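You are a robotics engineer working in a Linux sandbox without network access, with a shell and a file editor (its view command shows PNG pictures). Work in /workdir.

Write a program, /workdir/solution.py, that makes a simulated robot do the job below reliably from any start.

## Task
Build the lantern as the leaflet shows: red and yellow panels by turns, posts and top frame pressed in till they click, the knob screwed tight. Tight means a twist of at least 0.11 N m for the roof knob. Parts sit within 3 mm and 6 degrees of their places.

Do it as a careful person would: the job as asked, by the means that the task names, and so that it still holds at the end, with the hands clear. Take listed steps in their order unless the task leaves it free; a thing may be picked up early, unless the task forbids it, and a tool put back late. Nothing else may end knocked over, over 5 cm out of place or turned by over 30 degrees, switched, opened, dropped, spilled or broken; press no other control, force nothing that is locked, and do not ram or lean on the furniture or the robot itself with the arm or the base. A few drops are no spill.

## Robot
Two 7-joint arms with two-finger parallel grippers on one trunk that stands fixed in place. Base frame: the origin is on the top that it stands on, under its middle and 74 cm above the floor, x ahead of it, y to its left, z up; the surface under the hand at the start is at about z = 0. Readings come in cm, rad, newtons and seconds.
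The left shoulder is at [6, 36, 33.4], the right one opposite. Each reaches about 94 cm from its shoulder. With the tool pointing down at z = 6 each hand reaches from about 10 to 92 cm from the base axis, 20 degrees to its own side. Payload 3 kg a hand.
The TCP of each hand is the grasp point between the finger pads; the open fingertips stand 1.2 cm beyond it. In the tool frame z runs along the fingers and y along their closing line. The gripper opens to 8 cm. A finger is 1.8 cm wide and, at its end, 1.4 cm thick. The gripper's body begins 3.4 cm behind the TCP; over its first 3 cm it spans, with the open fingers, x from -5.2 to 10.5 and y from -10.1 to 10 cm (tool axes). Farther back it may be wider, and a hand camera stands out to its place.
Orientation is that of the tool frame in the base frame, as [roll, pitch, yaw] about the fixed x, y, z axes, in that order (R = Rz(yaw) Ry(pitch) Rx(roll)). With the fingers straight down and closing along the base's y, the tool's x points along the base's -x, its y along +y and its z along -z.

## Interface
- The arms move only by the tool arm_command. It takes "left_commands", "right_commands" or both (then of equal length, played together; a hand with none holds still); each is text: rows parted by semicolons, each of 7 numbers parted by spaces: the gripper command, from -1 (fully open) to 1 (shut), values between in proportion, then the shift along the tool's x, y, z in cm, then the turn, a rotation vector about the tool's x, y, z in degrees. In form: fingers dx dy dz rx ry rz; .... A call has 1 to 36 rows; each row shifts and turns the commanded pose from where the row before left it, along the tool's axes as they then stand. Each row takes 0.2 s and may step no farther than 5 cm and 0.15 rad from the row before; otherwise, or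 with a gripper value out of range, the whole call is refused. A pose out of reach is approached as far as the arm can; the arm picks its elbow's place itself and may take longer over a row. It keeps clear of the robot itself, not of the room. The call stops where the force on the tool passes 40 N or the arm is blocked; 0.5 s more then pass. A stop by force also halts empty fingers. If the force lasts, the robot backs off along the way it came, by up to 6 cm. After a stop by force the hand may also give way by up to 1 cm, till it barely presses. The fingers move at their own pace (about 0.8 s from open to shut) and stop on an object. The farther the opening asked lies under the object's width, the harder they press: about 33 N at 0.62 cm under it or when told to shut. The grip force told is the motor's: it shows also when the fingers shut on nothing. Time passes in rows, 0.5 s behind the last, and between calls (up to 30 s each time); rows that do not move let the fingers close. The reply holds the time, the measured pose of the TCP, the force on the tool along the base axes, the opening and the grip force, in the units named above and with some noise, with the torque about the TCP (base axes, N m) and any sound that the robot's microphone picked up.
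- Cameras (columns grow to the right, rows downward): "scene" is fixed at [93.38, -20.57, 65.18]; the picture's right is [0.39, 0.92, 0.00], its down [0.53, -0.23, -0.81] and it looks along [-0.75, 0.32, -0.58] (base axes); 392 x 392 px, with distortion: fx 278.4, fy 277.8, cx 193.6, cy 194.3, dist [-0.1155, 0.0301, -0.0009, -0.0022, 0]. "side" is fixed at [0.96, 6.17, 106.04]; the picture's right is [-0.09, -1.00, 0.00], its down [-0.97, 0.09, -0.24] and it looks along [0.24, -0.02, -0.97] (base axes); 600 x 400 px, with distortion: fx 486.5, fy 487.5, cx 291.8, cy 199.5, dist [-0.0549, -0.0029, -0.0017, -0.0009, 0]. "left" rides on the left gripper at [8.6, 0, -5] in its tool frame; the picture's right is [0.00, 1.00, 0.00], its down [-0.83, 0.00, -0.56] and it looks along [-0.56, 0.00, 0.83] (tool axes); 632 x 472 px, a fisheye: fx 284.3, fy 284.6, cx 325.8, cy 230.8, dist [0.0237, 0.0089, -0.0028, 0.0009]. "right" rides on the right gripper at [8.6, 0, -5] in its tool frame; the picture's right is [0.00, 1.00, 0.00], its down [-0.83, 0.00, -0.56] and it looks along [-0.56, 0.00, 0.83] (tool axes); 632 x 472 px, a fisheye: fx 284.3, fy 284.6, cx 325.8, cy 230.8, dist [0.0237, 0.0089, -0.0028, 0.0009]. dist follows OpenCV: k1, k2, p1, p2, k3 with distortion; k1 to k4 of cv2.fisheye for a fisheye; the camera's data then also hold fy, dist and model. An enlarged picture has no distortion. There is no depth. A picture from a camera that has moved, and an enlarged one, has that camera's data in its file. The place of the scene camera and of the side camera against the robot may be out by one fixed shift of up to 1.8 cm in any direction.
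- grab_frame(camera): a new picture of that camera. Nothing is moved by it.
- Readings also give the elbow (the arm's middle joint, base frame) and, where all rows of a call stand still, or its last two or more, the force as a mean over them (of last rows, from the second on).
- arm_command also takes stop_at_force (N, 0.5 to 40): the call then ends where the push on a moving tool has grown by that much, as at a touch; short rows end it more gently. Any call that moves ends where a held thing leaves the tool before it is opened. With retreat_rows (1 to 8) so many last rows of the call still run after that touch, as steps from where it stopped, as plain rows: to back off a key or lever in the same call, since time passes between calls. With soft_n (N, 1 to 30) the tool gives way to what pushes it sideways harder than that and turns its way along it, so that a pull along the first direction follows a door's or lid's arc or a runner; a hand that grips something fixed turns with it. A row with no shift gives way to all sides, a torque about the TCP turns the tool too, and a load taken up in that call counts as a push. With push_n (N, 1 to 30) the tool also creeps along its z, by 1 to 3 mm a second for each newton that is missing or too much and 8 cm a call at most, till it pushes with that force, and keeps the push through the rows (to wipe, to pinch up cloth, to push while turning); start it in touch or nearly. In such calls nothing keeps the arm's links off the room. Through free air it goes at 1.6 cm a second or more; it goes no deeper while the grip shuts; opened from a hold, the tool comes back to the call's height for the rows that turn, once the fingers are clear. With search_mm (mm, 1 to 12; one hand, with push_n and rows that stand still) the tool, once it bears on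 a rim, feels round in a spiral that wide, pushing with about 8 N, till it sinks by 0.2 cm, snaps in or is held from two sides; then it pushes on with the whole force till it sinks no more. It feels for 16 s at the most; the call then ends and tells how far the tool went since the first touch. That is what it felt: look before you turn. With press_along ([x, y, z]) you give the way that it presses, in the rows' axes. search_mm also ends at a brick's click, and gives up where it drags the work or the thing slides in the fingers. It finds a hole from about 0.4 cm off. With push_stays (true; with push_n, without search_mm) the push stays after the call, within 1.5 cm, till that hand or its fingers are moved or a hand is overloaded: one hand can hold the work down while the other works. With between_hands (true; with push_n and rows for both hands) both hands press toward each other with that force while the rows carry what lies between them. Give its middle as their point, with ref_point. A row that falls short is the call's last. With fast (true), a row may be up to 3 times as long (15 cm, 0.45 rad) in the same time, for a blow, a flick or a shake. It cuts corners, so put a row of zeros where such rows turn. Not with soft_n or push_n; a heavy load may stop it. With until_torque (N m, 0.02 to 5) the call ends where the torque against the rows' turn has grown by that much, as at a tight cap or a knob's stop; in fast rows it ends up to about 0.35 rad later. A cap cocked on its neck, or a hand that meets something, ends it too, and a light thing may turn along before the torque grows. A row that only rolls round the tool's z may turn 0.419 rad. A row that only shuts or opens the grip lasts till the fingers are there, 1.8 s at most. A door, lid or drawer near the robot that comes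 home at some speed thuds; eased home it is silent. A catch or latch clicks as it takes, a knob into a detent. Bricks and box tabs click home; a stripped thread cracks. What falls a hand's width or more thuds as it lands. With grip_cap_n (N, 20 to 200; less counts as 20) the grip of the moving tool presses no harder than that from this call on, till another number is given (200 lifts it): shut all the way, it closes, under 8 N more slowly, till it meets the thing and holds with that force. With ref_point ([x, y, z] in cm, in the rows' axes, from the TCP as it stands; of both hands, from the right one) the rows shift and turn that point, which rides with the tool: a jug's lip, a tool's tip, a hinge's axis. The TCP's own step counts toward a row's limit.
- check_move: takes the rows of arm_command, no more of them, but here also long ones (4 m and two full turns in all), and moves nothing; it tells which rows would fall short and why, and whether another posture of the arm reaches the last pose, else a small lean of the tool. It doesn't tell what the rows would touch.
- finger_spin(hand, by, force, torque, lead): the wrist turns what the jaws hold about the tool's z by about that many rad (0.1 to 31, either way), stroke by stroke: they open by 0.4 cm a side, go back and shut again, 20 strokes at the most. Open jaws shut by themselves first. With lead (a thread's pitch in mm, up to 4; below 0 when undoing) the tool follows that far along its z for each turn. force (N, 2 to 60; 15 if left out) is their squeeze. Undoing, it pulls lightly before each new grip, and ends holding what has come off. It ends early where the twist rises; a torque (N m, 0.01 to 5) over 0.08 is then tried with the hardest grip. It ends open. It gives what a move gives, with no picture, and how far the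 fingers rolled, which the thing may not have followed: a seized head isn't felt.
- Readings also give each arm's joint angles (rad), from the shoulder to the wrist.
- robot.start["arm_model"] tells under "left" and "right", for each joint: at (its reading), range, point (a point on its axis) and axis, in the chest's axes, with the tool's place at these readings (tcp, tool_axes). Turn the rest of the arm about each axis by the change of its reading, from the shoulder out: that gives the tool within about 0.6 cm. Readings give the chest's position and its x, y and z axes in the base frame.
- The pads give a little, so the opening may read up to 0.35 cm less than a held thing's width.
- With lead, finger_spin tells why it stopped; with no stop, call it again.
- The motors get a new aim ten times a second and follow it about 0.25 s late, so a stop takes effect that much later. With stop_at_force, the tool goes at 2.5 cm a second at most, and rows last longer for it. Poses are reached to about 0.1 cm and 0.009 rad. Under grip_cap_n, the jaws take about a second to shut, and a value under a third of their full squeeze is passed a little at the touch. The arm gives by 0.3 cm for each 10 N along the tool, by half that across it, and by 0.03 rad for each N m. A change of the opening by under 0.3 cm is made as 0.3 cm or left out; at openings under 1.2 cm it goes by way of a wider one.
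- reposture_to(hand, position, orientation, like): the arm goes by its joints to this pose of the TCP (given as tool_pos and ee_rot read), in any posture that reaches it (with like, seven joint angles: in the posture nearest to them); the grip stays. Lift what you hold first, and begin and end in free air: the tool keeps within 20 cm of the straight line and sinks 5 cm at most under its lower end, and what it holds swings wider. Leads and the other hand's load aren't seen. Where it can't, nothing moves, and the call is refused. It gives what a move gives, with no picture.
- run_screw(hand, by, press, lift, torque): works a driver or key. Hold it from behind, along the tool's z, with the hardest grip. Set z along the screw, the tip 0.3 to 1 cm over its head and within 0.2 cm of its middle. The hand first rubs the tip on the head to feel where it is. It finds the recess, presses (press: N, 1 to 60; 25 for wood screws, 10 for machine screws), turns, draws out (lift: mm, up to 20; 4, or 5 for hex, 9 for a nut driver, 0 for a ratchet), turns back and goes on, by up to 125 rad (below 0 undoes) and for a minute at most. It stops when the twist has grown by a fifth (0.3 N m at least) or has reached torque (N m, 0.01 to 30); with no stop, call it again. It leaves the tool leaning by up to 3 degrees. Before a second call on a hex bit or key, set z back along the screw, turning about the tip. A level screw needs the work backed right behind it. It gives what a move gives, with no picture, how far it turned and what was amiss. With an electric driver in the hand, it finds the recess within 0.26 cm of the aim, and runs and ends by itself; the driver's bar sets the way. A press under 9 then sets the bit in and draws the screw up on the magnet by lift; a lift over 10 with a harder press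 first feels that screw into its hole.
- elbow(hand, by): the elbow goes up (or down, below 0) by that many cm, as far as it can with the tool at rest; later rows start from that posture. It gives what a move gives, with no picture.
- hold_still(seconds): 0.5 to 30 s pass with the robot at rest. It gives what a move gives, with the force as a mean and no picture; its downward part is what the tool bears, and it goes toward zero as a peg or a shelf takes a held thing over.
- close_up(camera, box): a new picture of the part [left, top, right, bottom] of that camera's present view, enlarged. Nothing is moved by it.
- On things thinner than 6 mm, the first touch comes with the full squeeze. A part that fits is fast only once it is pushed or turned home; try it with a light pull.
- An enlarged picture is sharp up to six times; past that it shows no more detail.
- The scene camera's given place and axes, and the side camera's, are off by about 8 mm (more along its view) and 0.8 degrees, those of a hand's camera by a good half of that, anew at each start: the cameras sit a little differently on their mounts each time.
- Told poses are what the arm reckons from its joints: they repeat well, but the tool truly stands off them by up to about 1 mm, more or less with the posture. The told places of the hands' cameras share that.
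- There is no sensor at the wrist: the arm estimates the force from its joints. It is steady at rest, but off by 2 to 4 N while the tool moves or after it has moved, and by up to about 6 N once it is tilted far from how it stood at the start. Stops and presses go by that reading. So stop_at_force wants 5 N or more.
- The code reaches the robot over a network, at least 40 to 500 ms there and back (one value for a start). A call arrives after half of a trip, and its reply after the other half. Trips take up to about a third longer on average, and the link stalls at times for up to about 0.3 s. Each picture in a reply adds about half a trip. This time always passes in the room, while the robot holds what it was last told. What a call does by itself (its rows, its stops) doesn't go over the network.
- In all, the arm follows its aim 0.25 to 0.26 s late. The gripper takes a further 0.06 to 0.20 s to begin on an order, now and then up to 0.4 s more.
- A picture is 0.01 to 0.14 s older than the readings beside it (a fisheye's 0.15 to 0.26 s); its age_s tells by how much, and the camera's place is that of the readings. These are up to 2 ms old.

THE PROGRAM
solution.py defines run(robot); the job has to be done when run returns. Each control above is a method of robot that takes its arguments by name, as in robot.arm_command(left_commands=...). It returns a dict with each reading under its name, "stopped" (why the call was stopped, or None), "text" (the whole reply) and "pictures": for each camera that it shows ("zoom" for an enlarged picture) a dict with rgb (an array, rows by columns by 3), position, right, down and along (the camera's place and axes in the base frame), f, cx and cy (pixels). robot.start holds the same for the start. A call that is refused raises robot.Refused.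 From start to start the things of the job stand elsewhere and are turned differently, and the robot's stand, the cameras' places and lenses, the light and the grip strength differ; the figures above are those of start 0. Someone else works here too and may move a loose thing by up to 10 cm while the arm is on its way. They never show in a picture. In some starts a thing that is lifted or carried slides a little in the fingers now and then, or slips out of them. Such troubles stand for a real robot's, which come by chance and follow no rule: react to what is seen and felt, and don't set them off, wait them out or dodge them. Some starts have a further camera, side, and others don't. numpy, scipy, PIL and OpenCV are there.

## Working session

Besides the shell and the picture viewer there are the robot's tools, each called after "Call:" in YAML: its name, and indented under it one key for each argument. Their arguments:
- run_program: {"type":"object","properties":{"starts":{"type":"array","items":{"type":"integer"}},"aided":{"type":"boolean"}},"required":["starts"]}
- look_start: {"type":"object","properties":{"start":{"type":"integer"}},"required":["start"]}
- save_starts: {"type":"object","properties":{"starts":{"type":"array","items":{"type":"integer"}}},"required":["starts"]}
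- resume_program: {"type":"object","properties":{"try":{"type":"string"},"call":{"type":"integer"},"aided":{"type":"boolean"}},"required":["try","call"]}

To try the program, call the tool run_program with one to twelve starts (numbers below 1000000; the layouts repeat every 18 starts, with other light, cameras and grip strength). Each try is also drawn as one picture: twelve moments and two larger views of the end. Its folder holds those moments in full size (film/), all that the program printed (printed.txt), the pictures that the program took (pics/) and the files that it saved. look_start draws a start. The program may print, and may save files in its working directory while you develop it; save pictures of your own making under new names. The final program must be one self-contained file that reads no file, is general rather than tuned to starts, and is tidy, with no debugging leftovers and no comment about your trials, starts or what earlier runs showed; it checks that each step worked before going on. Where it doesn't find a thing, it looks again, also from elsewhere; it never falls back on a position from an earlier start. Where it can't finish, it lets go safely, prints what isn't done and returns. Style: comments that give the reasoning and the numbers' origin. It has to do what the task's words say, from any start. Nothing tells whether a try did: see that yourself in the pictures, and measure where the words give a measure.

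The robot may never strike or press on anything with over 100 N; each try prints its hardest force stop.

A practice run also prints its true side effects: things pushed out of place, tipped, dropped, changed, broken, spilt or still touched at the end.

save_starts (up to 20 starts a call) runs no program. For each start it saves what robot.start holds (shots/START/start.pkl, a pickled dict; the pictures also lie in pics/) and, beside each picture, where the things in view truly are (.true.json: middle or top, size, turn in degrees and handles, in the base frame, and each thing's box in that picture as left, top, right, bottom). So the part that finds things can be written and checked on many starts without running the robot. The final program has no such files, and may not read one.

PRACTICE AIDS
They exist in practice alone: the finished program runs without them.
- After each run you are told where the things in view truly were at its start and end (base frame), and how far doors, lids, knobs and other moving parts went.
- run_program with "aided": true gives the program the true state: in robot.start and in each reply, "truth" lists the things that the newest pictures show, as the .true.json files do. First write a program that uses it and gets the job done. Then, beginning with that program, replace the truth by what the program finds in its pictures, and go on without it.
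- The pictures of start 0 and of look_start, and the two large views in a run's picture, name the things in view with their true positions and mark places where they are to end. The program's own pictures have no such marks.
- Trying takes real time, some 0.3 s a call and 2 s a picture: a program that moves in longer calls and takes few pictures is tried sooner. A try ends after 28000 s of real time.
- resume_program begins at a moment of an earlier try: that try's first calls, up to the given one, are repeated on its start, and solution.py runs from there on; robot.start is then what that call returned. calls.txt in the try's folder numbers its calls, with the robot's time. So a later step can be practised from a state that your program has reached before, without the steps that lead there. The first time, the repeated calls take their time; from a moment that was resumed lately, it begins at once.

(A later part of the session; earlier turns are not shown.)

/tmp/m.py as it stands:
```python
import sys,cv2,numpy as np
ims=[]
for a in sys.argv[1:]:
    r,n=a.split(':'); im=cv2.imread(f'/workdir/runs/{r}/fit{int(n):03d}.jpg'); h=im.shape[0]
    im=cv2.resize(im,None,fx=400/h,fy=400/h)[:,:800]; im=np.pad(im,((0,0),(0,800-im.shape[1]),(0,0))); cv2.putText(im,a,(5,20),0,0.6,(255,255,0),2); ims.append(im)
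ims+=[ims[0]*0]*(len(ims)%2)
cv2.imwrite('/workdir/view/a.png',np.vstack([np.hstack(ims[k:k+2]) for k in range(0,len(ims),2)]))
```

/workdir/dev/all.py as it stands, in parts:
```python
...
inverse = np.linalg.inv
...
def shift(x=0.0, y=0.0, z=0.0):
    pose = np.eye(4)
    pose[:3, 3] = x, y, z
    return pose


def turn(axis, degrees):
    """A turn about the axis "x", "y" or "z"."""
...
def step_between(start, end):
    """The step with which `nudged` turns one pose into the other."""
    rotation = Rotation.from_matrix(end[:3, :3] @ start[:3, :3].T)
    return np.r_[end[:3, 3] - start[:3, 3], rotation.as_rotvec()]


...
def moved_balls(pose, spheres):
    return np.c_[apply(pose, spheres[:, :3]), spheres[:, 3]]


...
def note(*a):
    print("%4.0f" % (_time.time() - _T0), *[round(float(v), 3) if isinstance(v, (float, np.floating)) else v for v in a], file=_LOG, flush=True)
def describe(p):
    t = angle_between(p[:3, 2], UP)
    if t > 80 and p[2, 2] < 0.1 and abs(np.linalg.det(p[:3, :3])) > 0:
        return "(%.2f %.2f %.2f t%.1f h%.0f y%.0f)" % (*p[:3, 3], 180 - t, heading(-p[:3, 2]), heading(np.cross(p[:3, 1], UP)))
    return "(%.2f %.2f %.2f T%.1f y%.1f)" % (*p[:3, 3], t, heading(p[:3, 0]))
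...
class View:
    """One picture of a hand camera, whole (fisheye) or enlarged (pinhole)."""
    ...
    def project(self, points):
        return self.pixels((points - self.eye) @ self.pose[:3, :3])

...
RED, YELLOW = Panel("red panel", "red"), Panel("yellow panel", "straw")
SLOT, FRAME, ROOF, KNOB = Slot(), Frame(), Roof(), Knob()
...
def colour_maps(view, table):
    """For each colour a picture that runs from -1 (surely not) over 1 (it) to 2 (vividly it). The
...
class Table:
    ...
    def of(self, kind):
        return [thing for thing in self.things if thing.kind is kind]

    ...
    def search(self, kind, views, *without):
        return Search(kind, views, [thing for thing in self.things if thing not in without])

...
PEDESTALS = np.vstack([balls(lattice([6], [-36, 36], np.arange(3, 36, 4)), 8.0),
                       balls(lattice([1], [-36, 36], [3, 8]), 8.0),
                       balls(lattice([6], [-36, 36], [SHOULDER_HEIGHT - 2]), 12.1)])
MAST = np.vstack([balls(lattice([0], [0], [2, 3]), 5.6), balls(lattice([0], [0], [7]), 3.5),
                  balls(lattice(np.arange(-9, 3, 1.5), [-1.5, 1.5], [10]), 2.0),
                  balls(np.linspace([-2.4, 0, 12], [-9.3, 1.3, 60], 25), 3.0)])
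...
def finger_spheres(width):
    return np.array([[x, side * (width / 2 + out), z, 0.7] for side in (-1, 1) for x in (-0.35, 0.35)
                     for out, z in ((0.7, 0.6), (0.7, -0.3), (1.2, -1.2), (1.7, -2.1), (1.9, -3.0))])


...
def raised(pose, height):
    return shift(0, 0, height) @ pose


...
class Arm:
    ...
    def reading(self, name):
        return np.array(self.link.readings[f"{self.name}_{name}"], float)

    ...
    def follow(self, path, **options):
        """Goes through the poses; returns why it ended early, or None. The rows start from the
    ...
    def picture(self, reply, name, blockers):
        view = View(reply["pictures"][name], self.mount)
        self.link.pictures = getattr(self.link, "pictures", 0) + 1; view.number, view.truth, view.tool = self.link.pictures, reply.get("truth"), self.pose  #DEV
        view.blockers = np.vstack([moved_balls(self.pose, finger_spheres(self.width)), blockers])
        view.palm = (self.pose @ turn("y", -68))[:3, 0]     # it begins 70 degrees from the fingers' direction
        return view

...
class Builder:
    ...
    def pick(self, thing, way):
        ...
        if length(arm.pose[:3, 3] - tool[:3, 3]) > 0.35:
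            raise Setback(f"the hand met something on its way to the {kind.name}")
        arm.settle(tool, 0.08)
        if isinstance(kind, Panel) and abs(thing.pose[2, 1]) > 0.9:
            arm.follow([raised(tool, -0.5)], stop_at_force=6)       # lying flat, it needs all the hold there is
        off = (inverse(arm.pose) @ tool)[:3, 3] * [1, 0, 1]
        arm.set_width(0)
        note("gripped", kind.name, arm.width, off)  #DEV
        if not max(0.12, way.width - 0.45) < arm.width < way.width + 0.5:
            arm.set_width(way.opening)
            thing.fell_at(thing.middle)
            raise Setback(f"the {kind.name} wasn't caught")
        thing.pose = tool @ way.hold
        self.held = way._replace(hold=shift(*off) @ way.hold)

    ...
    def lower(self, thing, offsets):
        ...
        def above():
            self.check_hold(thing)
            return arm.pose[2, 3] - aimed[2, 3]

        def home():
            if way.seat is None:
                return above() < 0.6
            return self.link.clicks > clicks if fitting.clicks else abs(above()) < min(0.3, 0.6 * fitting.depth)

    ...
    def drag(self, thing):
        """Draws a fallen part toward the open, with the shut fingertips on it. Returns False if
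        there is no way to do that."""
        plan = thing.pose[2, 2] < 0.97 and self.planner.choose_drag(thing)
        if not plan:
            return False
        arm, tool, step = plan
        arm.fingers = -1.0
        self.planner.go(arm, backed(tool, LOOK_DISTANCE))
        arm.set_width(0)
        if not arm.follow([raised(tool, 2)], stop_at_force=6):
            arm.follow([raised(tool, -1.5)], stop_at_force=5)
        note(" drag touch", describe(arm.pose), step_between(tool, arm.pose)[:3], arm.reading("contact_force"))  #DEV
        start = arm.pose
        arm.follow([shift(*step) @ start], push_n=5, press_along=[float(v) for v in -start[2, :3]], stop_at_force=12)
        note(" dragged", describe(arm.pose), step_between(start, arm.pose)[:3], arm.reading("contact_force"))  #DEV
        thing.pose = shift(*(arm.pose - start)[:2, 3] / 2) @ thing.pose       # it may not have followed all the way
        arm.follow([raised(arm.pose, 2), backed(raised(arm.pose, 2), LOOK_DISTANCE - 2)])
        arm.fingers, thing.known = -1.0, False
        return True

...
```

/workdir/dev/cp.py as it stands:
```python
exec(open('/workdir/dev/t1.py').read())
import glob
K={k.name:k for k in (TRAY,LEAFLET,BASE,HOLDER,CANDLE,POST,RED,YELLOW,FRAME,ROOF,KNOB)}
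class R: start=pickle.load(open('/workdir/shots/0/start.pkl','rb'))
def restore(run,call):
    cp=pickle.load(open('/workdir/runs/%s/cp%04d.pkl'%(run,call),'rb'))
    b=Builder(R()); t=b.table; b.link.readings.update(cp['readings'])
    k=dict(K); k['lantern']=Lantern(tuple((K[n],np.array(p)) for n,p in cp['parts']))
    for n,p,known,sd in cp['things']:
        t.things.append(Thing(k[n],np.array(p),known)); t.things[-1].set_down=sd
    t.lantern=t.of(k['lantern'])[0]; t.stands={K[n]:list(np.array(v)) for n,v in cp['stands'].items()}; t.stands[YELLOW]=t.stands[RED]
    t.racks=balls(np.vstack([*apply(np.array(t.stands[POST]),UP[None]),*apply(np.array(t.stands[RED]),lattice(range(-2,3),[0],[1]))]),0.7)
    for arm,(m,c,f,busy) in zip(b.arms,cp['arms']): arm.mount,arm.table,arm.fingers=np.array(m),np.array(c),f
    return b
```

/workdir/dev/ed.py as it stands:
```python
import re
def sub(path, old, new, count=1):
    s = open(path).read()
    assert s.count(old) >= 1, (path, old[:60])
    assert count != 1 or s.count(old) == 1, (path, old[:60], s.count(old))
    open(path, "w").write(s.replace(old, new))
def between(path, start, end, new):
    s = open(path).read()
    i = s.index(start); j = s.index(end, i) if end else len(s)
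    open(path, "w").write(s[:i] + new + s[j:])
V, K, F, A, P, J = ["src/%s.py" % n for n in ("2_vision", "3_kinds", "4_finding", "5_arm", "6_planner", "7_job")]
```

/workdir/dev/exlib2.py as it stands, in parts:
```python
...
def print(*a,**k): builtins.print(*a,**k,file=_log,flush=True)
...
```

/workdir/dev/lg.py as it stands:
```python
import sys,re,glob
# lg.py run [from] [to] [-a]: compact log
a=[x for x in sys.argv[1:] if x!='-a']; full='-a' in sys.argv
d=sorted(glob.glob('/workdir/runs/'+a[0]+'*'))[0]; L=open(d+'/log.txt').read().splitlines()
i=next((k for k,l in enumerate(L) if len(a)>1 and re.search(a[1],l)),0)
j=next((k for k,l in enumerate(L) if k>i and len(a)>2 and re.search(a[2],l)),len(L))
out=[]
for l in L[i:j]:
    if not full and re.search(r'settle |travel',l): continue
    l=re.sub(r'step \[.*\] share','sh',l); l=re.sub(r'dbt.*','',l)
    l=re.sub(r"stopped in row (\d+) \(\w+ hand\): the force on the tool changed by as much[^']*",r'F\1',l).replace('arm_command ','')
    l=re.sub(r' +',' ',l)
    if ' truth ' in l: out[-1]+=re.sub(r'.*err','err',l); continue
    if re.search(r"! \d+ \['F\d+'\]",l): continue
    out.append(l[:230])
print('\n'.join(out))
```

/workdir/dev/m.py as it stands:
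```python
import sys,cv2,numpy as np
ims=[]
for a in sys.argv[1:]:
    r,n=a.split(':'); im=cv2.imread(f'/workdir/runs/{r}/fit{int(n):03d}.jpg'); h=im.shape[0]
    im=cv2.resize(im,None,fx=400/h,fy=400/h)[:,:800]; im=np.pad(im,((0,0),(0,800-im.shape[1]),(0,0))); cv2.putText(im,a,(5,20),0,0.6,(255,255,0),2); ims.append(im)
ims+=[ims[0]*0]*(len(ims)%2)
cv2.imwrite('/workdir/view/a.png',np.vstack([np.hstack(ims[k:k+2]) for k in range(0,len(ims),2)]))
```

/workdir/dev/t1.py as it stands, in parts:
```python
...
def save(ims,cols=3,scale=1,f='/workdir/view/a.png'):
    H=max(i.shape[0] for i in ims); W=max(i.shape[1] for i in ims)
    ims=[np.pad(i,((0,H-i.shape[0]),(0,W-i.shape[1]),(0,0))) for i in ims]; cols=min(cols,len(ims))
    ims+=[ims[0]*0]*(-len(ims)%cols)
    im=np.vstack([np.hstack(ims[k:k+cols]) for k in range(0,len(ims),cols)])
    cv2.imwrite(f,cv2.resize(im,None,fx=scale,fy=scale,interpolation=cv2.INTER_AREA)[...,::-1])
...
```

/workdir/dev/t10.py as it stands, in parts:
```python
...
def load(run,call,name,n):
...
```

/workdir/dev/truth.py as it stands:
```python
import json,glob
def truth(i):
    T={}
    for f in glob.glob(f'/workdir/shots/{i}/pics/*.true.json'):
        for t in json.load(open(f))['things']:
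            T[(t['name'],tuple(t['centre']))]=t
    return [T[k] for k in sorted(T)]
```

```bash
cd /workdir; cat > /tmp/e.py <<'EOF'
exec(open("dev/ed.py").read())
sub(J,'''        if not max(0.12, way.width - 0.45) < arm.width < way.width + 0.5:
''','''        if kind is KNOB and way.seat is None and 1.0 < arm.width < 4.0:
            way = way._replace(width=arm.width)     # however it has been caught, that will do to bring it into the open
        if not max(0.12, way.width - 0.45) < arm.width < way.width + 0.5:
''')
sub(J,'''                return above() < 0.6
''','''                return above() < (0.6 if depth else 1.0)
''')
sub(J,'''        if not arm.follow([raised(tool, 2)], stop_at_force=6):
            arm.follow([raised(tool, -1.5)], stop_at_force=5)
        note(" drag touch", describe(arm.pose), step_between(tool, arm.pose)[:3], arm.reading("contact_force"))  #DEV
        start = arm.pose
        arm.follow([shift(*step) @ start], push_n=5, press_along=[float(v) for v in -start[2, :3]], stop_at_force=12)
''','''        stopped = arm.follow([raised(tool, 2)], stop_at_force=6) or arm.follow([raised(tool, -1.5)], stop_at_force=5)
        note(" drag touch", describe(arm.pose), step_between(tool, arm.pose)[:3], arm.reading("contact_force"))  #DEV
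        start = arm.pose
        if stopped != "out of reach":
            arm.follow([shift(*step) @ start], push_n=5, stop_at_force=12,
                       press_along=[float(v) for v in -start[2, :3]])
''')
EOF
python3 /tmp/e.py; python3 dev/lg.py 056_start193 2>/dev/null | awk '/slipped out/{f=1} f' | cut -c1-170 | grep -v "fit#" | head -60; python3 dev/m.py 056_start193:70 056_start193:78
```

```text
 867 SETBACK the yellow panel slipped out
 867 ===== yellow panel (29.56 -14.10 0.15 t90.0 h-180 y45) 834.2 call 608
 867 FIRST 0.6 0 left (37.07 -5.43 25.79 t15.0 h90 y-90)
 876 FIRST 0.8 0 left (32.43 -13.32 25.79 t15.0 h-150 y30)
 885 perched yellow panel (37.34 -10.06 1.11 T1.9 y-26.9) 0.325 39
 886 FIRST 1.0 0 left (31.71 -8.38 18.84 t20.0 h120 y120)
 896 seek yellow panel (31.78 -14.20 0.15 t90.0 h-170 y55) 0.516
 901 FIRST 1.9 0 left (30.63 -14.29 18.02 t15.0 h-180 y0)
 911 seek yellow panel (38.43 -15.88 2.55 t90.0 h-55 y170) 0.438
 911 blot (34.82 -15.12 4.00 T0.0 y-19.1) 0.952
 916 identify yellow panel (35.05 -12.50 8.90 t16.0 h113 y-147) 0.452 0.649 #86
 918 FIRST 2.3 0 left (40.08 -16.51 22.54 t15.0 h-30 y150)
 927 seek yellow panel (30.68 -13.79 2.20 t90.0 h-166 y14) 0.379
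 927 blot (34.94 -15.03 4.00 T0.0 y22.0) 0.862
 934 identify yellow panel (42.56 -8.77 2.55 t90.1 h32 y-59) 0.344 0.329 #116
 936 FIRST 2.7 0 left (40.69 -6.96 21.99 t15.0 h60 y-120)
 943 seek yellow panel (40.84 -6.38 4.60 t90.0 h52 y-128) 0.29
 943 blot (36.09 -14.54 2.50 T0.0 y-5.9) 0.549
 971 seek yellow panel (32.49 -15.30 2.55 t90.0 h-146 y79) 0.333
 971 blot (34.86 -14.50 4.00 T0.0 y-15.9) 0.566
 977 FIRST 0.5 0 right (34.36 -8.16 23.02 t20.0 h90 y90)
 982 seek yellow panel (44.29 -11.61 2.55 t90.0 h14 y-121) 0.513
 987 twisted [ 0.021 -0.239 0.841 2.506 -0.066 1.054 -0.71 ]
 990 UNTWIST right (41.98 -8.22 39.92 t0.1 h-46 y44) [ 0.642 -0.325 0.012 2.244 0.005 1.222 -0.124]
 990 FIRST 2.1 0 right (40.21 -16.64 20.71 t15.0 h-30 y150)
 997 seek yellow panel (43.54 -11.65 2.55 t90.0 h12 y-123) 0.459
1006 identify yellow panel (36.92 -13.47 8.96 t18.9 h5 y39) 0.387 0.472 #140
1008 FIRST 2.0 0 right (37.95 -8.87 23.23 t15.0 h60 y-120)
1014 seek yellow panel (39.65 -6.04 4.60 t90.0 h61 y-119) 0.381
1014 blot (35.34 -14.80 2.50 T0.0 y8.1) 0.754
1025 identify yellow panel (32.32 -15.31 2.61 t89.8 h-147 y-23) 0.283 0.269 #178
1036 FIRST 4.3 0 left (31.46 -12.31 22.02 t15.0 h-180 y0)
1045 seek yellow panel (42.48 -9.56 2.55 t90.0 h27 y-108) 0.336
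1045 blot (35.78 -14.69 2.50 T0.0 y-38.2) 0.744
1057 identify yellow panel (31.76 -15.66 2.62 t89.7 h-148 y-19) 0.277 0.294 #214
1102 seek yellow panel (43.94 -12.08 2.55 t90.0 h9 y-126) 0.319
1103 blot (34.85 -14.52 4.00 T0.0 y-10.2) 0.656
1111 FIRST 0.5 0 right (35.64 -14.63 24.25 t0.0 h-30 y150)
1116 seek yellow panel (36.46 -13.92 0.00 T0.0 y56.2) 0.552
1121 FIRST 0.6 0 right (36.29 -14.11 25.03 t0.0 h-180 y0)
1128 seek yellow panel (44.02 -11.98 2.55 t90.0 h11 y-124) 0.499
1138 identify yellow panel (35.89 -13.10 9.12 t9.4 h52 y-144) 0.432 0.546 #264
1139 twisted [-0.257 -0.641 0.902 2.697 0.602 0.976 0.166]
1143 UNTWIST right (42.04 -14.19 40.04 t0.2 h57 y36) [ 0.524 -0.429 0.017 2.334 0.007 1.239 -0.086]
1143 FIRST 4.1 0 right (30.57 -11.01 23.18 t15.0 h150 y-30)
1149 seek yellow panel (43.87 -11.84 2.55 t90.0 h12 y-123) 0.417
1149 blot (34.69 -15.11 4.00 T0.0 y-0.3) 0.84
1157 identify yellow panel (35.29 -15.18 8.25 t14.5 h-62 y143) 0.33 0.483 #290
1160 FIRST 3.3 0 right (37.46 -9.17 22.46 t15.0 h60 y-120)
1171 seek yellow panel (32.76 -16.25 4.60 t90.0 h-128 y52) 0.334
1171 blot (34.75 -14.92 4.00 T0.0 y-7.9) 0.58
1185 identify yellow panel (41.26 -10.38 4.32 t89.9 h33 y-148) 0.513 0.367 #332
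1198 way? 16.0 left (33.75 -15.16 4.54 t45.9 h167 y32) -> (50.42 30.35 9.50 t60.0 h-90 y-90) False left hand would fall short: row 4, 6, 7, 8 (row 4: the arm would meet t
1206 way? 17.6 left (33.16 -15.54 4.54 t45.9 h167 y32) -> (50.42 30.35 10.20 t60.0 h-90 y-90) False left hand would fall short: row 4, 5, 6, 7, 8, 9 (row 4: joint 2, 4 at
1211 way? 19.0 left (33.16 -15.54 4.30 t41.0 h154 y32) -> (50.55 30.53 10.20 t70.0 h-90 y-90) False left hand would fall short: row 4, 8 (row 4: the arm would meet the ro
1215 WAY 19.2 right (33.75 -15.16 4.54 t45.9 h167 y32) -> (50.42 30.35 9.50 t60.0 h-90 y-90) False 0.3
1230 SETBACK the hand met something on its way to the yellow panel
1230 ===== yellow panel (41.28 -10.41 4.32 t89.9 h32 y-148) 1110.4 call 774
1230 twisted [-0.33 -1.386 2.232 2.8 1.791 0.415 -0.508]
1233 UNTWIST right (42.01 -15.14 39.96 t0.1 h171 y30) [ 0.51 -0.447 0.014 2.353 0.003 1.234 0. ]
```

View /workdir/view/a.png

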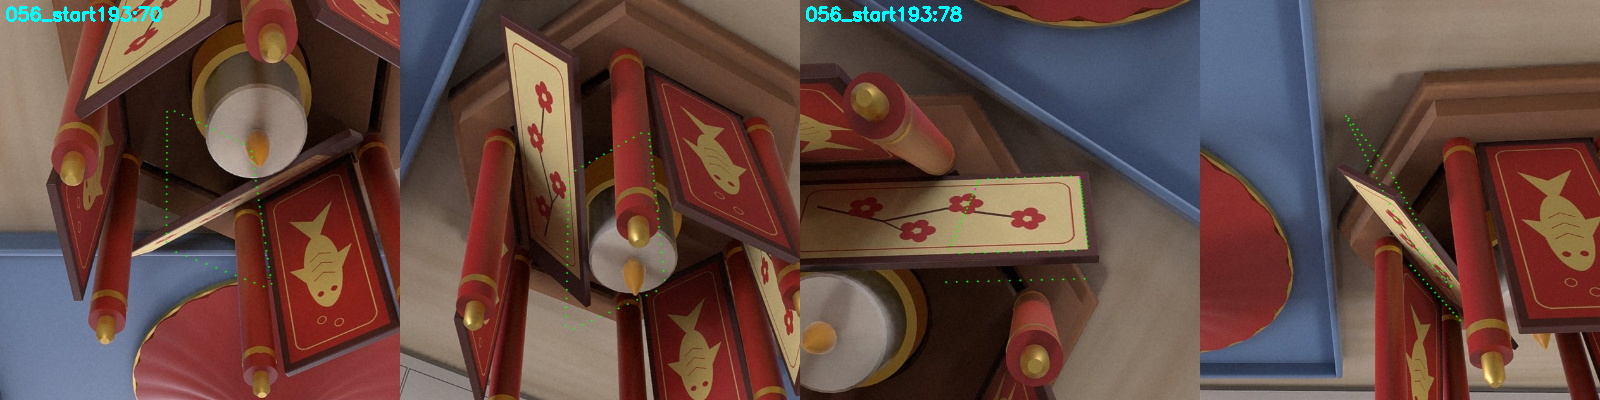

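```bash
cd /workdir; cat dev/t1.py; cat src/0_dev.txt; python3 - <<'EOF'
import glob,os,json
d='/workdir/runs/056_start193'
p=sorted(glob.glob(d+'/pics/*.png'),key=lambda p:int(os.path.basename(p).split('_')[0]))
print(len(p),[os.path.basename(x) for x in p[:6]])
print(open(p[90].replace('.png','.json')).read()[:600])
import pickle
for n in (70,78,116): 
    f=pickle.load(open(d+'/fit%03d.pkl'%n,'rb')); print(n,[w['number'] for w in f['views']], f.keys())
print([os.path.basename(x) for x in p[88:110]])
print([os.path.basename(x) for x in glob.glob(d+'/cp06*.pkl')])
EOF
```

```text
import sys,glob,pickle,time
import os
_p=[open(f).read() for f in sorted(glob.glob('/workdir/src/*.py'))]; _p.insert(1,open('/workdir/src/0_dev.txt').read().replace('open("log.txt", "w")','sys.stdout'))
open('/workdir/dev/all.py','w').write(''.join(_p)); exec(compile(''.join(_p),'/workdir/dev/all.py','exec'))
np.set_printoptions(precision=3,suppress=True,linewidth=170)
def rundir(l): return glob.glob(f'/workdir/runs/00[89]_start{l+18}')[0]
def ld(f,m=np.zeros(6)):
    d=pickle.load(open(f,'rb')); v=View(d['pic'],m); v.S=d['S']; v.hand=d['hand']; v.truth=d.get('truth') or d['S'].get('truth')
    v.tool=shift(*v.S[v.hand+'_tool_pos']); v.tool[:3,:3]=Rotation.from_euler('xyz',v.S[v.hand+'_ee_rot']).as_matrix(); return v
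def draw(v,kind,pose,gain=1.3):
    im=np.clip(v.picture['rgb']*gain,0,255).astype(np.uint8)
    e=kind.outline(apply(inverse(pose),v.eye[None])[0])
    for p in v.project(apply(pose,e.points)):
        if abs(p).max()<5000: cv2.circle(im,tuple(int(a) for a in p*16),14,(0,255,0),-1,cv2.LINE_AA,4)
    return im
def save(ims,cols=3,scale=1,f='/workdir/view/a.png'):
    H=max(i.shape[0] for i in ims); W=max(i.shape[1] for i in ims)
    ims=[np.pad(i,((0,H-i.shape[0]),(0,W-i.shape[1]),(0,0))) for i in ims]; cols=min(cols,len(ims))
    ims+=[ims[0]*0]*(-len(ims)%cols)
    im=np.vstack([np.hstack(ims[k:k+cols]) for k in range(0,len(ims),cols)])
    cv2.imwrite(f,cv2.resize(im,None,fx=scale,fy=scale,interpolation=cv2.INTER_AREA)[...,::-1])
sys.path.insert(0,'/workdir/dev')
from truth import truth
def tpose(t): return shift(*t['centre'][:2],t['foot_top_z'][0])@turn('z',t['yaw'])
import os
CAL=pickle.load(open('/workdir/dev/cal.pkl','rb')) if os.path.exists('/workdir/dev/cal.pkl') else None
def sv(l,n): return ld(f'{rundir(l)}/{n}.pkl',CAL[l,n[0]][0])
def rect(v,T,xs,ys,step=2,gain=1.4):
    from geo import grid
    P=apply(T,np.stack([*np.meshgrid(xs,ys),np.zeros((len(ys),len(xs)))],-1))
    u=v.project(P).astype(np.float32)
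    return grid(cv2.remap(v.picture['rgb'],u[...,0],u[...,1],cv2.INTER_CUBIC),xs,ys,step,gain)

import pickle as _pickle, time as _time
_LOG = open("log.txt", "w"); _T0 = _time.time(); _N = [0]; _FITS = []
np.set_printoptions(precision=3, suppress=True, linewidth=200)
def note(*a):
    print("%4.0f" % (_time.time() - _T0), *[round(float(v), 3) if isinstance(v, (float, np.floating)) else v for v in a], file=_LOG, flush=True)
def describe(p):
    t = angle_between(p[:3, 2], UP)
    if t > 80 and p[2, 2] < 0.1 and abs(np.linalg.det(p[:3, :3])) > 0:
        return "(%.2f %.2f %.2f t%.1f h%.0f y%.0f)" % (*p[:3, 3], 180 - t, heading(-p[:3, 2]), heading(np.cross(p[:3, 1], UP)))
    return "(%.2f %.2f %.2f T%.1f y%.1f)" % (*p[:3, 3], t, heading(p[:3, 0]))
def overlay(kind, prior, pose, fit, views, sigma, spheres, tag=""):
    _N[0] += 1
    note("  fit#%d" % _N[0], kind.name, tag, describe(pose), "step", fit.step[:3].round(2), np.degrees(fit.step[3:6]).round(1), "share %.2f n%d" % (fit.share, fit.count), "dbt", fit.doubt[:3].round(2))
    ims = []
    for v in views:
        im = v.picture["rgb"].copy()
        e = kind.outline(apply(inverse(pose), v.eye[None])[0]); P = apply(pose, e.points)
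        for p, h in zip(v.project(P), hidden(v.eye, P, np.vstack([spheres, v.blockers]))):
            if abs(p).max() < 3000: cv2.circle(im, tuple(int(a) for a in p * 16), 14, (255, 0, 255) if h else (0, 255, 0), -1, cv2.LINE_AA, 4)
        ims.append(im)
    cv2.imwrite("fit%03d.jpg" % _N[0], np.hstack(ims)[..., ::-1], [cv2.IMWRITE_JPEG_QUALITY, 85])
    _FITS.append(dict(n=_N[0], kind=kind.name, tag=tag, prior=prior, pose=pose, sigma=sigma, spheres=spheres.astype(np.float32),
                      parts=[(k.name, s) for k, s in getattr(kind, "parts", [])],
                      views=[dict(number=v.number, pose=v.pose, told=v.told, blockers=v.blockers.astype(np.float32), truth=v.truth, tool=v.tool, meta={k: x for k, x in v.picture.items() if k != "rgb"}) for v in views]))
    _pickle.dump(_FITS[-1], open("fit%03d.pkl" % _N[0], "wb"))
    t = views[-1].truth
    if t and tag == "" and kind.name == "lantern": note("      lean", [(o["name"][:4], o["tilt"]) for o in t if "panel" in o["name"] and length(np.array(o["centre"][:2]) - pose[:2, 3]) < 7], [(o["centre"], o["yaw"]) for o in t if "base" in o["name"]])
    if t and kind.name != "lantern":
        m = apply(pose, np.array([[0, 0, {"post": 6.05, "candle": 3.5, "candle holder": 1.4, "base": 1.2, "roof": 2.3, "knob": 1.9, "top frame": 3.4}.get(kind.name, 5.5)]]))[0]
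        b = min(t, key=lambda o: length(np.array(o["centre"]) - m))
        note("      truth", b["name"], "err", (m - b["centre"]).round(2), "tilt", b["tilt"], "yaw", b["yaw"])
def checkpoint(b):
    t = b.table
    _pickle.dump(dict(things=[(x.kind.name, x.pose.tolist(), bool(x.known), x.set_down) for x in t.things], parts=[(k.name, p.tolist()) for k, p in t.lantern.kind.parts],
                      stands={k.name: np.array(v).tolist() for k, v in t.stands.items()}, arms=[(a.mount.tolist(), a.table.tolist(), a.fingers, a in b.planner.busy) for a in b.arms],
                      readings={k: np.array(v).tolist() for k, v in b.link.readings.items() if k.startswith(("left_", "right_", "clock"))}, count=b.link.count), open("cp%04d.pkl" % b.link.count, "wb"))

_LAST = {}
def watch(control, arguments, reply):
    t = reply.get("truth") or []
    if not t or control in ("check_move",): return
    for o in t:
        if "base" in o["name"]: _LAST["base"] = o
    if "base" not in _LAST: return
    c, n = np.array(_LAST["base"]["centre"][:2]), ""
    for o in t:
        d = np.array(o["centre"][:2]) - c
        if "panel" in o["name"] and "tray" not in o["name"] and length(d) < 6.2 and o["centre"][2] < 6.9:
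            k = int(round((heading(np.r_[d, 0]) - _LAST["base"]["yaw"] - 30) / 60)) % 6; n += str(k)
            _LAST[k] = "%+d" % (o["tilt"] * (1 if length(d) > 5.2 else -1)) if o["tilt"] else " 0"
    state = " ".join(_LAST.get(k, " ?") for k in range(6))
    h = "left" if "left_commands" in arguments else "right" if "right_commands" in arguments else _LAST.get("h", "left"); _LAST["h"] = h
    if state != _LAST.get("state") or _LAST.get("on") and control not in ("grab_frame", "close_up"):
        note("      @" + ("*" if state != _LAST.get("state") else ""), control[:4], "%.1f" % reply["clock"] if "clock" in reply else "", reply.get(h + "_tool_pos"), "F", reply.get(h + "_contact_force"), "w", reply.get(h + "_gripper_width"),
             "P[%s] seen %s B%s y%d t%d" % (state, "".join(sorted(n)), _LAST["base"]["centre"][:2], _LAST["base"]["yaw"], _LAST["base"]["tilt"]))
    _LAST["state"] = state

def true_lean(view, panel):
    for o in view.truth or []:
        d = np.array(o["centre"][:2]) - panel[:2, 3]
        if "panel" in o["name"] and "tray" not in o["name"] and length(d) < 1.5: return "%+d" % (o["tilt"] * np.sign(d @ panel[:2, 1]))
155 ['000_scene.png', '000_left.png', '000_right.png', '000_side.png', '010_left.png', '015_left.png']
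{"position": [21.09, -14.21, 20.66], "right": [0.0078, 1.0, -0.0006], "down": [0.6565, -0.0047, 0.7543], "along": [0.7543, -0.0063, -0.6565], "f": 284.3, "cx": 325.8, "cy": 230.8, "fy": 284.6, "dist": [0.0237, 0.0089, -0.0028, 0.0009], "model": "fisheye", "age_s": 0.244}
70 [82, 84] dict_keys(['n', 'kind', 'tag', 'prior', 'pose', 'sigma', 'spheres', 'parts', 'views'])
78 [86, 88] dict_keys(['n', 'kind', 'tag', 'prior', 'pose', 'sigma', 'spheres', 'parts', 'views'])
116 [86, 88, 90] dict_keys(['n', 'kind', 'tag', 'prior', 'pose', 'sigma', 'spheres', 'parts', 'views'])
['677_left.png', '678_zoom.png', '685_left.png', '686_zoom.png', '691_left.png', '692_zoom.png', '697_left.png', '704_right.png', '708_right.png', '713_right.png', '718_right.png', '719_zoom.png', '727_right.png', '728_zoom.png', '733_right.png', '734_zoom.png', '743_left.png', '744_zoom.png', '752_right.png', '756_right.png', '760_right.png', '766_right.png']
['cp0608.pkl']
```

```bash
cd /workdir; for f in runs/0[3-5]*/log.txt; do n=$(grep -c "slipped out" $f); if [ $n -gt 0 ]; then echo "$f $(ls $(dirname $f) | grep -c '^cp')"; grep -E "slipped out|identify|perched" $f | awk '/slipped out/{f=3} f>0{print "    " substr($0,1,110); f--}' ; fi; done 2>/dev/null | head -150
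```

```text
runs/031_start50/log.txt 18
     617 SETBACK the red panel slipped out
runs/031_start52/log.txt 10
     132 SETBACK the candle holder slipped out
runs/032_start52/log.txt 20
     750 SETBACK the top frame slipped out
     766 identify top frame (42.38 21.17 0.59 T0.1 y31.3) 0.941 0.952 #67
     834 identify roof (41.99 -21.12 0.54 T0.1 y-8.7) 0.944 0.809 #74
runs/032_start60/log.txt 32
    1113 SETBACK the knob slipped out
    1129 identify knob (22.76 24.27 1.91 t90.0 h-86 y94) 0.441 0.567 #96
    1138 identify knob (23.05 24.44 2.56 t66.9 h-74 y109) 0.879 0.65 #100
    2126 SETBACK the knob slipped out
runs/034_start40/log.txt 7
     126 SETBACK the candle holder slipped out
     142 identify candle holder (35.66 -8.64 2.39 T0.4 y-9.0) 0.744 0.507 #19
     151 identify candle holder (35.67 -8.64 2.40 T0.3 y3.8) 0.726 0.653 #27
     244 SETBACK the candle slipped out
     264 identify candle (33.68 5.66 0.59 T0.2 y-17.0) 0.814 0.593 #38
     319 SETBACK the post slipped out
     331 identify post (48.09 -18.43 0.59 t90.0 h155 y-25) 0.352 -0.316 #51
     341 identify post (55.23 -21.74 0.63 t89.8 h-25 y-25) 0.975 0.22 #53
runs/034_start41/log.txt 2
     111 SETBACK the red panel slipped out
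     127 identify red panel (36.59 5.89 0.85 t90.0 h-180 y0) 0.358 0.27 #17
     137 identify red panel (40.80 4.33 0.63 T0.5 y93.3) 0.26 0.237 #25
runs/034_start43/log.txt 23
     116 SETBACK the candle holder slipped out
     133 identify candle holder (20.87 46.70 -0.08 T0.2 y-10.7) 0.923 0.799 #15
     191 identify candle (16.81 -5.15 -0.06 T0.1 y-17.5) 0.933 0.952 #20
runs/034_start44/log.txt 11
     553 SETBACK the red panel slipped out
     569 identify red panel (32.51 26.47 4.91 t74.1 h138 y-13) 0.361 -0.021 #53
     577 identify red panel (34.05 25.06 0.81 t89.7 h-149 y-36) 0.219 0.065 #61
runs/034_start51/log.txt 2
     120 SETBACK the post slipped out
     137 identify post (42.73 1.62 3.69 t90.7 h82 y73) 0.166 0.135 #15
     150 identify post (42.90 0.82 3.27 t91.2 h81 y-96) 0.161 0.125 #23
runs/035_start83/log.txt 30
     120 SETBACK the candle holder slipped out
     137 identify candle holder (19.90 13.43 -0.08 T0.2 y-42.4) 0.89 0.675 #13
     219 identify candle holder (39.96 -54.02 -0.03 T0.1 y0.0) 0.915 0.705 #22
     855 SETBACK the yellow panel slipped out
     871 identify yellow panel (37.49 27.83 1.74 t86.2 h64 y-91) 0.966 0.921 #91
     895 identify yellow panel (37.45 27.86 1.72 t86.0 h64 y-88) 0.865 0.797 #101
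runs/035_start89/log.txt 26
     703 SETBACK the red panel slipped out
     725 identify red panel (20.45 29.83 0.17 T39.5 y-88.5) 0.811 0.873 #66
     949 identify red panel (20.54 29.52 0.01 T40.7 y-89.0) 0.788 0.826 #85
runs/036_start56/log.txt 31
     376 SETBACK the red panel slipped out
     390 perched red panel (30.87 -0.20 1.32 T1.4 y93.6) 0.492 59
     413 identify red panel (20.22 0.62 0.11 t90.0 h-118 y-81) 0.993 0.959 #48
     501 SETBACK the red panel slipped out
     523 identify red panel (21.16 -0.00 0.12 t90.0 h-111 y41) 0.916 0.934 #55
    1010 identify top frame (39.81 21.11 0.61 T0.1 y30.0) 0.938 0.951 #97
    1035 SETBACK the top frame slipped out
    1048 identify top frame (37.01 16.97 1.17 T4.9 y170.1) 0.888 0.848 #103
    1072 SETBACK the top frame slipped out
    1088 perched top frame (38.50 3.77 12.18 T2.2 y-149.1) 0.77 235
    1142 identify roof (35.14 -21.42 0.56 T0.0 y-8.1) 0.99 0.907 #115
    1162 SETBACK the roof slipped out
    1176 perched roof (36.42 -0.34 13.58 T3.6 y167.0) 0.158 44
    1193 identify roof (41.39 -14.41 1.61 T0.3 y-82.6) 0.875 0.708 #123
    1252 SETBACK the roof slipped out
    1268 perched roof (35.82 0.33 13.71 T0.8 y106.5) 0.183 53
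    1288 identify roof (28.20 -12.83 1.31 T5.4 y-140.6) 0.875 0.849 #136
    1564 SETBACK the knob slipped out
    1581 perched knob (35.66 0.64 18.86 T1.4 y121.6) 0.389 21
    1596 identify knob (35.66 13.79 0.58 T0.1 y-0.7) 0.929 0.946 #161
runs/036_start58/log.txt 11
     112 SETBACK the candle holder slipped out
     128 identify candle holder (33.25 -6.95 -0.02 T0.1 y-4.2) 0.896 0.782 #13
     152 identify candle holder (33.24 -6.97 -0.03 T0.2 y-4.4) 0.919 0.766 #16
     240 SETBACK the candle holder slipped out
     254 perched candle holder (45.80 -8.86 1.36 T3.2 y75.0) 0.611 91
     268 identify candle holder (46.13 -9.16 1.00 T9.5 y-143.7) 0.425 0.492 #42
     379 SETBACK the candle slipped out
     395 identify candle (27.84 5.06 2.39 t89.9 h-92 y88) 0.868 0.74 #69
     484 identify candle (21.93 -8.84 -0.07 T0.3 y-0.0) 0.889 0.964 #75
     506 SETBACK the candle slipped out
     521 perched candle (45.98 -9.04 0.97 T5.2 y121.2) 0.381 32
     542 identify candle (32.85 -0.29 1.81 t90.0 h179 y-1) 0.817 0.918 #82
     582 SETBACK the candle slipped out
     600 perched candle (45.62 -8.80 1.46 T0.2 y-58.8) 1.0 81
runs/036_start59/log.txt 18
      88 SETBACK the red panel slipped out
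     104 identify red panel (38.75 8.73 2.26 t82.5 h1 y121) 0.953 0.957 #15
     159 SETBACK the yellow panel slipped out
     178 identify yellow panel (38.39 5.29 1.94 t93.9 h85 y27) 0.932 0.771 #22
     235 SETBACK the red panel slipped out
     249 identify red panel (34.98 17.03 2.06 t90.7 h-91 y90) 0.851 0.879 #33
     265 identify red panel (34.86 17.00 1.99 t90.5 h-91 y-90) 0.858 0.931 #41
runs/036_start69/log.txt 4
     154 SETBACK the post slipped out
     168 identify post (44.03 -30.57 1.21 t90.0 h-64 y-64) 0.975 0.954 #11
     213 identify post (42.79 -47.83 0.61 t89.9 h88 y88) 0.98 0.958 #18
     227 SETBACK the post slipped out
     239 identify post (41.69 -20.71 3.34 t75.6 h-104 y-83) 0.987 0.91 #21
runs/037_start107/log.txt 29
     720 SETBACK the red panel slipped out
     742 identify red panel (24.97 29.17 2.45 t86.1 h41 y-180) 0.986 0.95 #61
     806 identify red panel (24.78 29.04 2.31 t86.0 h40 y6) 0.841 0.962 #69
    1973 SETBACK the yellow panel slipped out
runs/037_start108/log.txt 30
    1824 SETBACK the knob slipped out
    1847 identify knob (15.70 -20.67 2.49 t65.6 h-108 y-57) 0.928 0.964 #173
    1929 identify knob (39.00 54.74 1.24 t89.8 h120 y-60) 0.959 0.928 #179
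runs/038_start107/log.txt 16
     111 SETBACK the red panel slipped out
     137 identify red panel (35.33 25.83 1.48 t89.8 h-1 y179) 0.858 0.845 #15
     204 identify red panel (35.15 25.80 1.51 t89.8 h-1 y179) 0.932 0.958 #24
     302 SETBACK the yellow panel slipped out
     320 identify red panel (35.00 25.52 0.72 t89.8 h0 y88) 0.932 0.959 #35
     360 identify red panel (32.98 25.18 0.71 t90.1 h15 y-36) 1.0 0.959 #37
     499 SETBACK the red panel slipped out
     522 identify red panel (25.79 27.13 0.60 T34.4 y-83.5) 0.959 0.724 #50
     563 identify red panel (25.74 27.16 0.58 T34.7 y97.8) 0.919 0.758 #56
     676 SETBACK the yellow panel slipped out
     694 identify yellow panel (33.10 44.64 0.06 t90.3 h-159 y130) 0.98 0.914 #67
runs/038_start59/log.txt 21
     119 SETBACK the red panel slipped out
     142 identify red panel (41.24 30.19 0.18 t90.1 h-107 y-150) 0.663 0.804 #21
     162 identify red panel (41.47 30.29 1.91 t81.0 h-106 y-2) 0.918 0.935 #35
     367 SETBACK the yellow panel slipped out
     385 identify yellow panel (48.47 27.92 2.44 t86.9 h84 y0) 0.926 0.914 #63
     426 identify yellow panel (49.47 27.87 2.45 t87.0 h80 y2) 0.986 0.938 #65
     578 SETBACK the red panel slipped out
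     597 identify red panel (35.20 20.17 0.99 t95.5 h87 y58) 0.966 0.96 #78
     642 identify red panel (35.08 20.20 1.03 t95.1 h86 y-121) 1.0 0.961 #88
     962 SETBACK the yellow panel slipped out
     978 identify yellow panel (42.36 28.54 2.60 t77.9 h-109 y-177) 0.899 0.938 #138
    1014 identify yellow panel (43.50 29.97 2.19 t79.8 h-110 y-180) 0.919 0.935 #140
runs/039_start115/log.txt 29
     931 SETBACK the top frame slipped out
     945 identify top frame (39.77 16.20 0.59 T0.1 y23.5) 0.935 0.944 #85
    1020 identify roof (36.50 -27.18 0.52 T0.0 y-7.5) 0.955 0.815 #92
    1041 SETBACK the roof slipped out
    1060 identify roof (36.34 -27.47 0.60 T0.4 y-0.4) 0.913 0.815 #94
    1164 identify knob (12.67 -23.33 1.27 t89.8 h143 y-37) 0.978 0.943 #102
runs/039_start125/log.txt 25
     973 SETBACK the top frame slipped out
     988 identify top frame (34.42 12.79 1.15 T4.6 y173.0) 0.943 0.942 #82
    1012 identify top frame (34.49 19.91 0.61 T0.1 y-7.0) 0.927 0.952 #84
    1256 SETBACK the knob slipped out
    1271 identify knob (45.26 -52.55 1.74 t68.8 h55 y49) 0.93 0.936 #106
    1356 identify knob (44.71 -51.61 1.27 t89.9 h-151 y29) 0.971 0.924 #112
runs/047_start161/log.txt 22
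     356 SETBACK the post slipped out
     373 identify post (37.18 -16.20 0.40 T70.8 y-164.0) 0.928 0.88 #48
```

```bash
cd /workdir; for f in runs/0{47,48,49,50,51,52,53,54,55,56}*/log.txt; do n=$(grep -c "slipped out" $f); if [ $n -gt 0 ]; then echo "$f $(ls $(dirname $f) | grep -c '^cp')"; grep -E "slipped out|identify|perched" $f | awk '/slipped out/{f=3} f>0{print "    " substr($0,1,110); f--}' ; fi; done 2>/dev/null | head -150
```

```text
runs/047_start161/log.txt 22
     356 SETBACK the post slipped out
     373 identify post (37.18 -16.20 0.40 T70.8 y-164.0) 0.928 0.88 #48
     415 identify post (40.71 -54.10 0.62 t89.9 h-150 y-150) 0.955 0.962 #52
runs/048_start147/log.txt 26
     293 SETBACK the post slipped out
     311 identify post (29.58 -36.48 1.29 t89.8 h-54 y-54) 0.928 0.957 #32
    1212 SETBACK the yellow panel slipped out
    1235 identify yellow panel (33.75 10.28 1.32 t87.9 h6 y-179) 0.872 0.689 #84
    1279 identify yellow panel (32.09 9.02 1.09 t86.6 h4 y-152) 0.899 0.864 #94
runs/055_start164/log.txt 24
     916 SETBACK the roof slipped out
     929 identify roof (35.18 -21.27 0.56 T0.1 y-10.1) 0.99 0.905 #89
     986 identify knob (20.91 -25.39 1.88 t89.9 h58 y-122) 0.955 0.925 #94
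runs/055_start168/log.txt 24
     939 SETBACK the top frame slipped out
     960 identify top frame (39.84 21.18 0.59 T0.1 y37.0) 0.944 0.952 #92
    1024 identify roof (36.03 -21.64 0.55 T0.1 y-4.6) 0.965 0.838 #99
runs/055_start171/log.txt 24
     265 SETBACK the post slipped out
     278 identify post (49.99 -16.70 0.33 T77.1 y94.2) 0.777 0.932 #40
     291 identify post (37.99 -16.02 3.06 t77.0 h177 y93) 0.944 0.883 #42
     302 SETBACK the post slipped out
     318 identify post (46.36 -37.99 0.59 t89.9 h86 y86) 0.96 0.961 #45
     971 identify top frame (34.56 26.15 0.60 T0.2 y30.2) 0.905 0.912 #97
runs/056_start188/log.txt 22
    1201 SETBACK the roof slipped out
    1215 identify roof (35.54 -14.12 1.07 T3.5 y142.4) 0.976 0.811 #88
    1299 identify knob (10.68 -10.65 1.26 t90.0 h124 y-56) 0.957 0.949 #96
runs/056_start191/log.txt 23
     640 SETBACK the red panel slipped out
     705 identify red panel (32.77 51.15 2.17 t90.0 h-158 y22) 1.0 0.919 #59
     916 SETBACK the yellow panel slipped out
     941 identify yellow panel (40.22 20.83 2.33 t83.2 h-50 y88) 0.798 0.763 #82
    1073 identify yellow panel (13.27 10.75 0.11 t90.0 h119 y78) 0.912 0.86 #89
runs/056_start193/log.txt 16
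     867 SETBACK the yellow panel slipped out
     885 perched yellow panel (37.34 -10.06 1.11 T1.9 y-26.9) 0.325 39
     916 identify yellow panel (35.05 -12.50 8.90 t16.0 h113 y-147) 0.452 0.649 #86
runs/056_start194/log.txt 27
    1121 SETBACK the roof slipped out
    1150 identify roof (29.27 -33.01 0.58 T0.1 y1.0) 0.958 0.742 #85
    1256 identify knob (4.57 -20.39 1.26 t89.9 h102 y-78) 0.914 0.913 #90
    1458 SETBACK the knob slipped out
    1479 identify knob (41.48 43.69 1.78 t67.3 h-88 y88) 0.926 0.925 #105
    1557 identify knob (39.94 38.34 1.78 t67.3 h-90 y-78) 0.879 0.941 #111
```

```bash
cd /workdir; cat > dev/slip.py <<'EOF'
exec(open('/workdir/dev/cp.py').read())
import json,re
def load(run,call,count=8):
    "builder at the checkpoint, and the (whole, zoom) pairs taken after it"
    b=restore(run,call); d='/workdir/runs/'+run
    pics=[p for p in sorted(glob.glob(d+'/pics/*.png'),key=lambda p:int(os.path.basename(p).split('_')[0])) if not os.path.basename(p).startswith('000')]
    out=[]
    for i,p in enumerate(pics[:-1]):
        n,name=os.path.basename(p)[:-4].split('_'); n=int(n)
        m,name2=os.path.basename(pics[i+1])[:-4].split('_')
        if n>call and name in('left','right') and name2=='zoom' and int(m)==n+1 and len(out)<count:
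            arm=b.arms[name=='right']; pair=[]
            for q in (p,pics[i+1]):
                meta=json.load(open(q[:-4]+'.json')); meta['rgb']=cv2.imread(q)[...,::-1].copy()
                v=View(meta,arm.mount); v.number=0; v.truth=None
                if not pair: tool=v.told@inverse(arm.camera)
                v.tool=tool; v.blockers=np.vstack([moved_balls(tool,finger_spheres(8)),PEDESTALS,MAST]); v.palm=(tool@turn('y',-68))[:3,0]
                v.colours=colour_maps(v,arm.table); pair.append(v)
            out.append(pair)
    return b,out
def overlay(*a,**k): pass
EOF
cat > /tmp/a.py <<'EOF'
exec(open('/workdir/dev/slip.py').read())
b,P=load('056_start193',608)
t=b.table
for x in t.things: print(x.kind.name,describe(x.pose),x.known)
th=[x for x in t.of(YELLOW) if not x.known][0]
ims=[]
for w,z in P[:4]:
    S=t.search(YELLOW,[w],th)
    c=w.project(np.array([38,-11,4.])).astype(int); sl=np.s_[max(0,c[1]-130):c[1]+130,max(0,c[0]-130):c[0]+130]
    def g(m): return np.dstack([np.clip(-m,0,1)*120,np.clip(m/2,0,1)*255,(m>1)*255]).astype(np.uint8)
    ims+=[w.picture['rgb'][sl],g(w.colours['straw'])[sl],g(S.layers[0][1]['straw'])[sl]]
save(ims,6,1)
EOF
python3 /tmp/a.py
```

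```text
tray (40.08 20.87 0.00 T0.0 y-0.3) True
tray (37.87 -30.51 0.00 T0.0 y-0.6) True
leaflet (72.40 -8.32 -0.00 T0.0 y0.4) True
roof (41.38 -27.87 0.60 T0.0 y19.2) False
lantern (39.60 -6.20 -0.03 T0.0 y30.3) True
top frame (43.53 18.97 0.60 T0.0 y-0.2) False
yellow panel (38.03 30.63 0.60 T0.0 y89.7) True
yellow panel (29.56 -14.10 0.15 t90.0 h-180 y45) False
knob (16.08 -21.54 1.28 t90.0 h-2 y178) False
```

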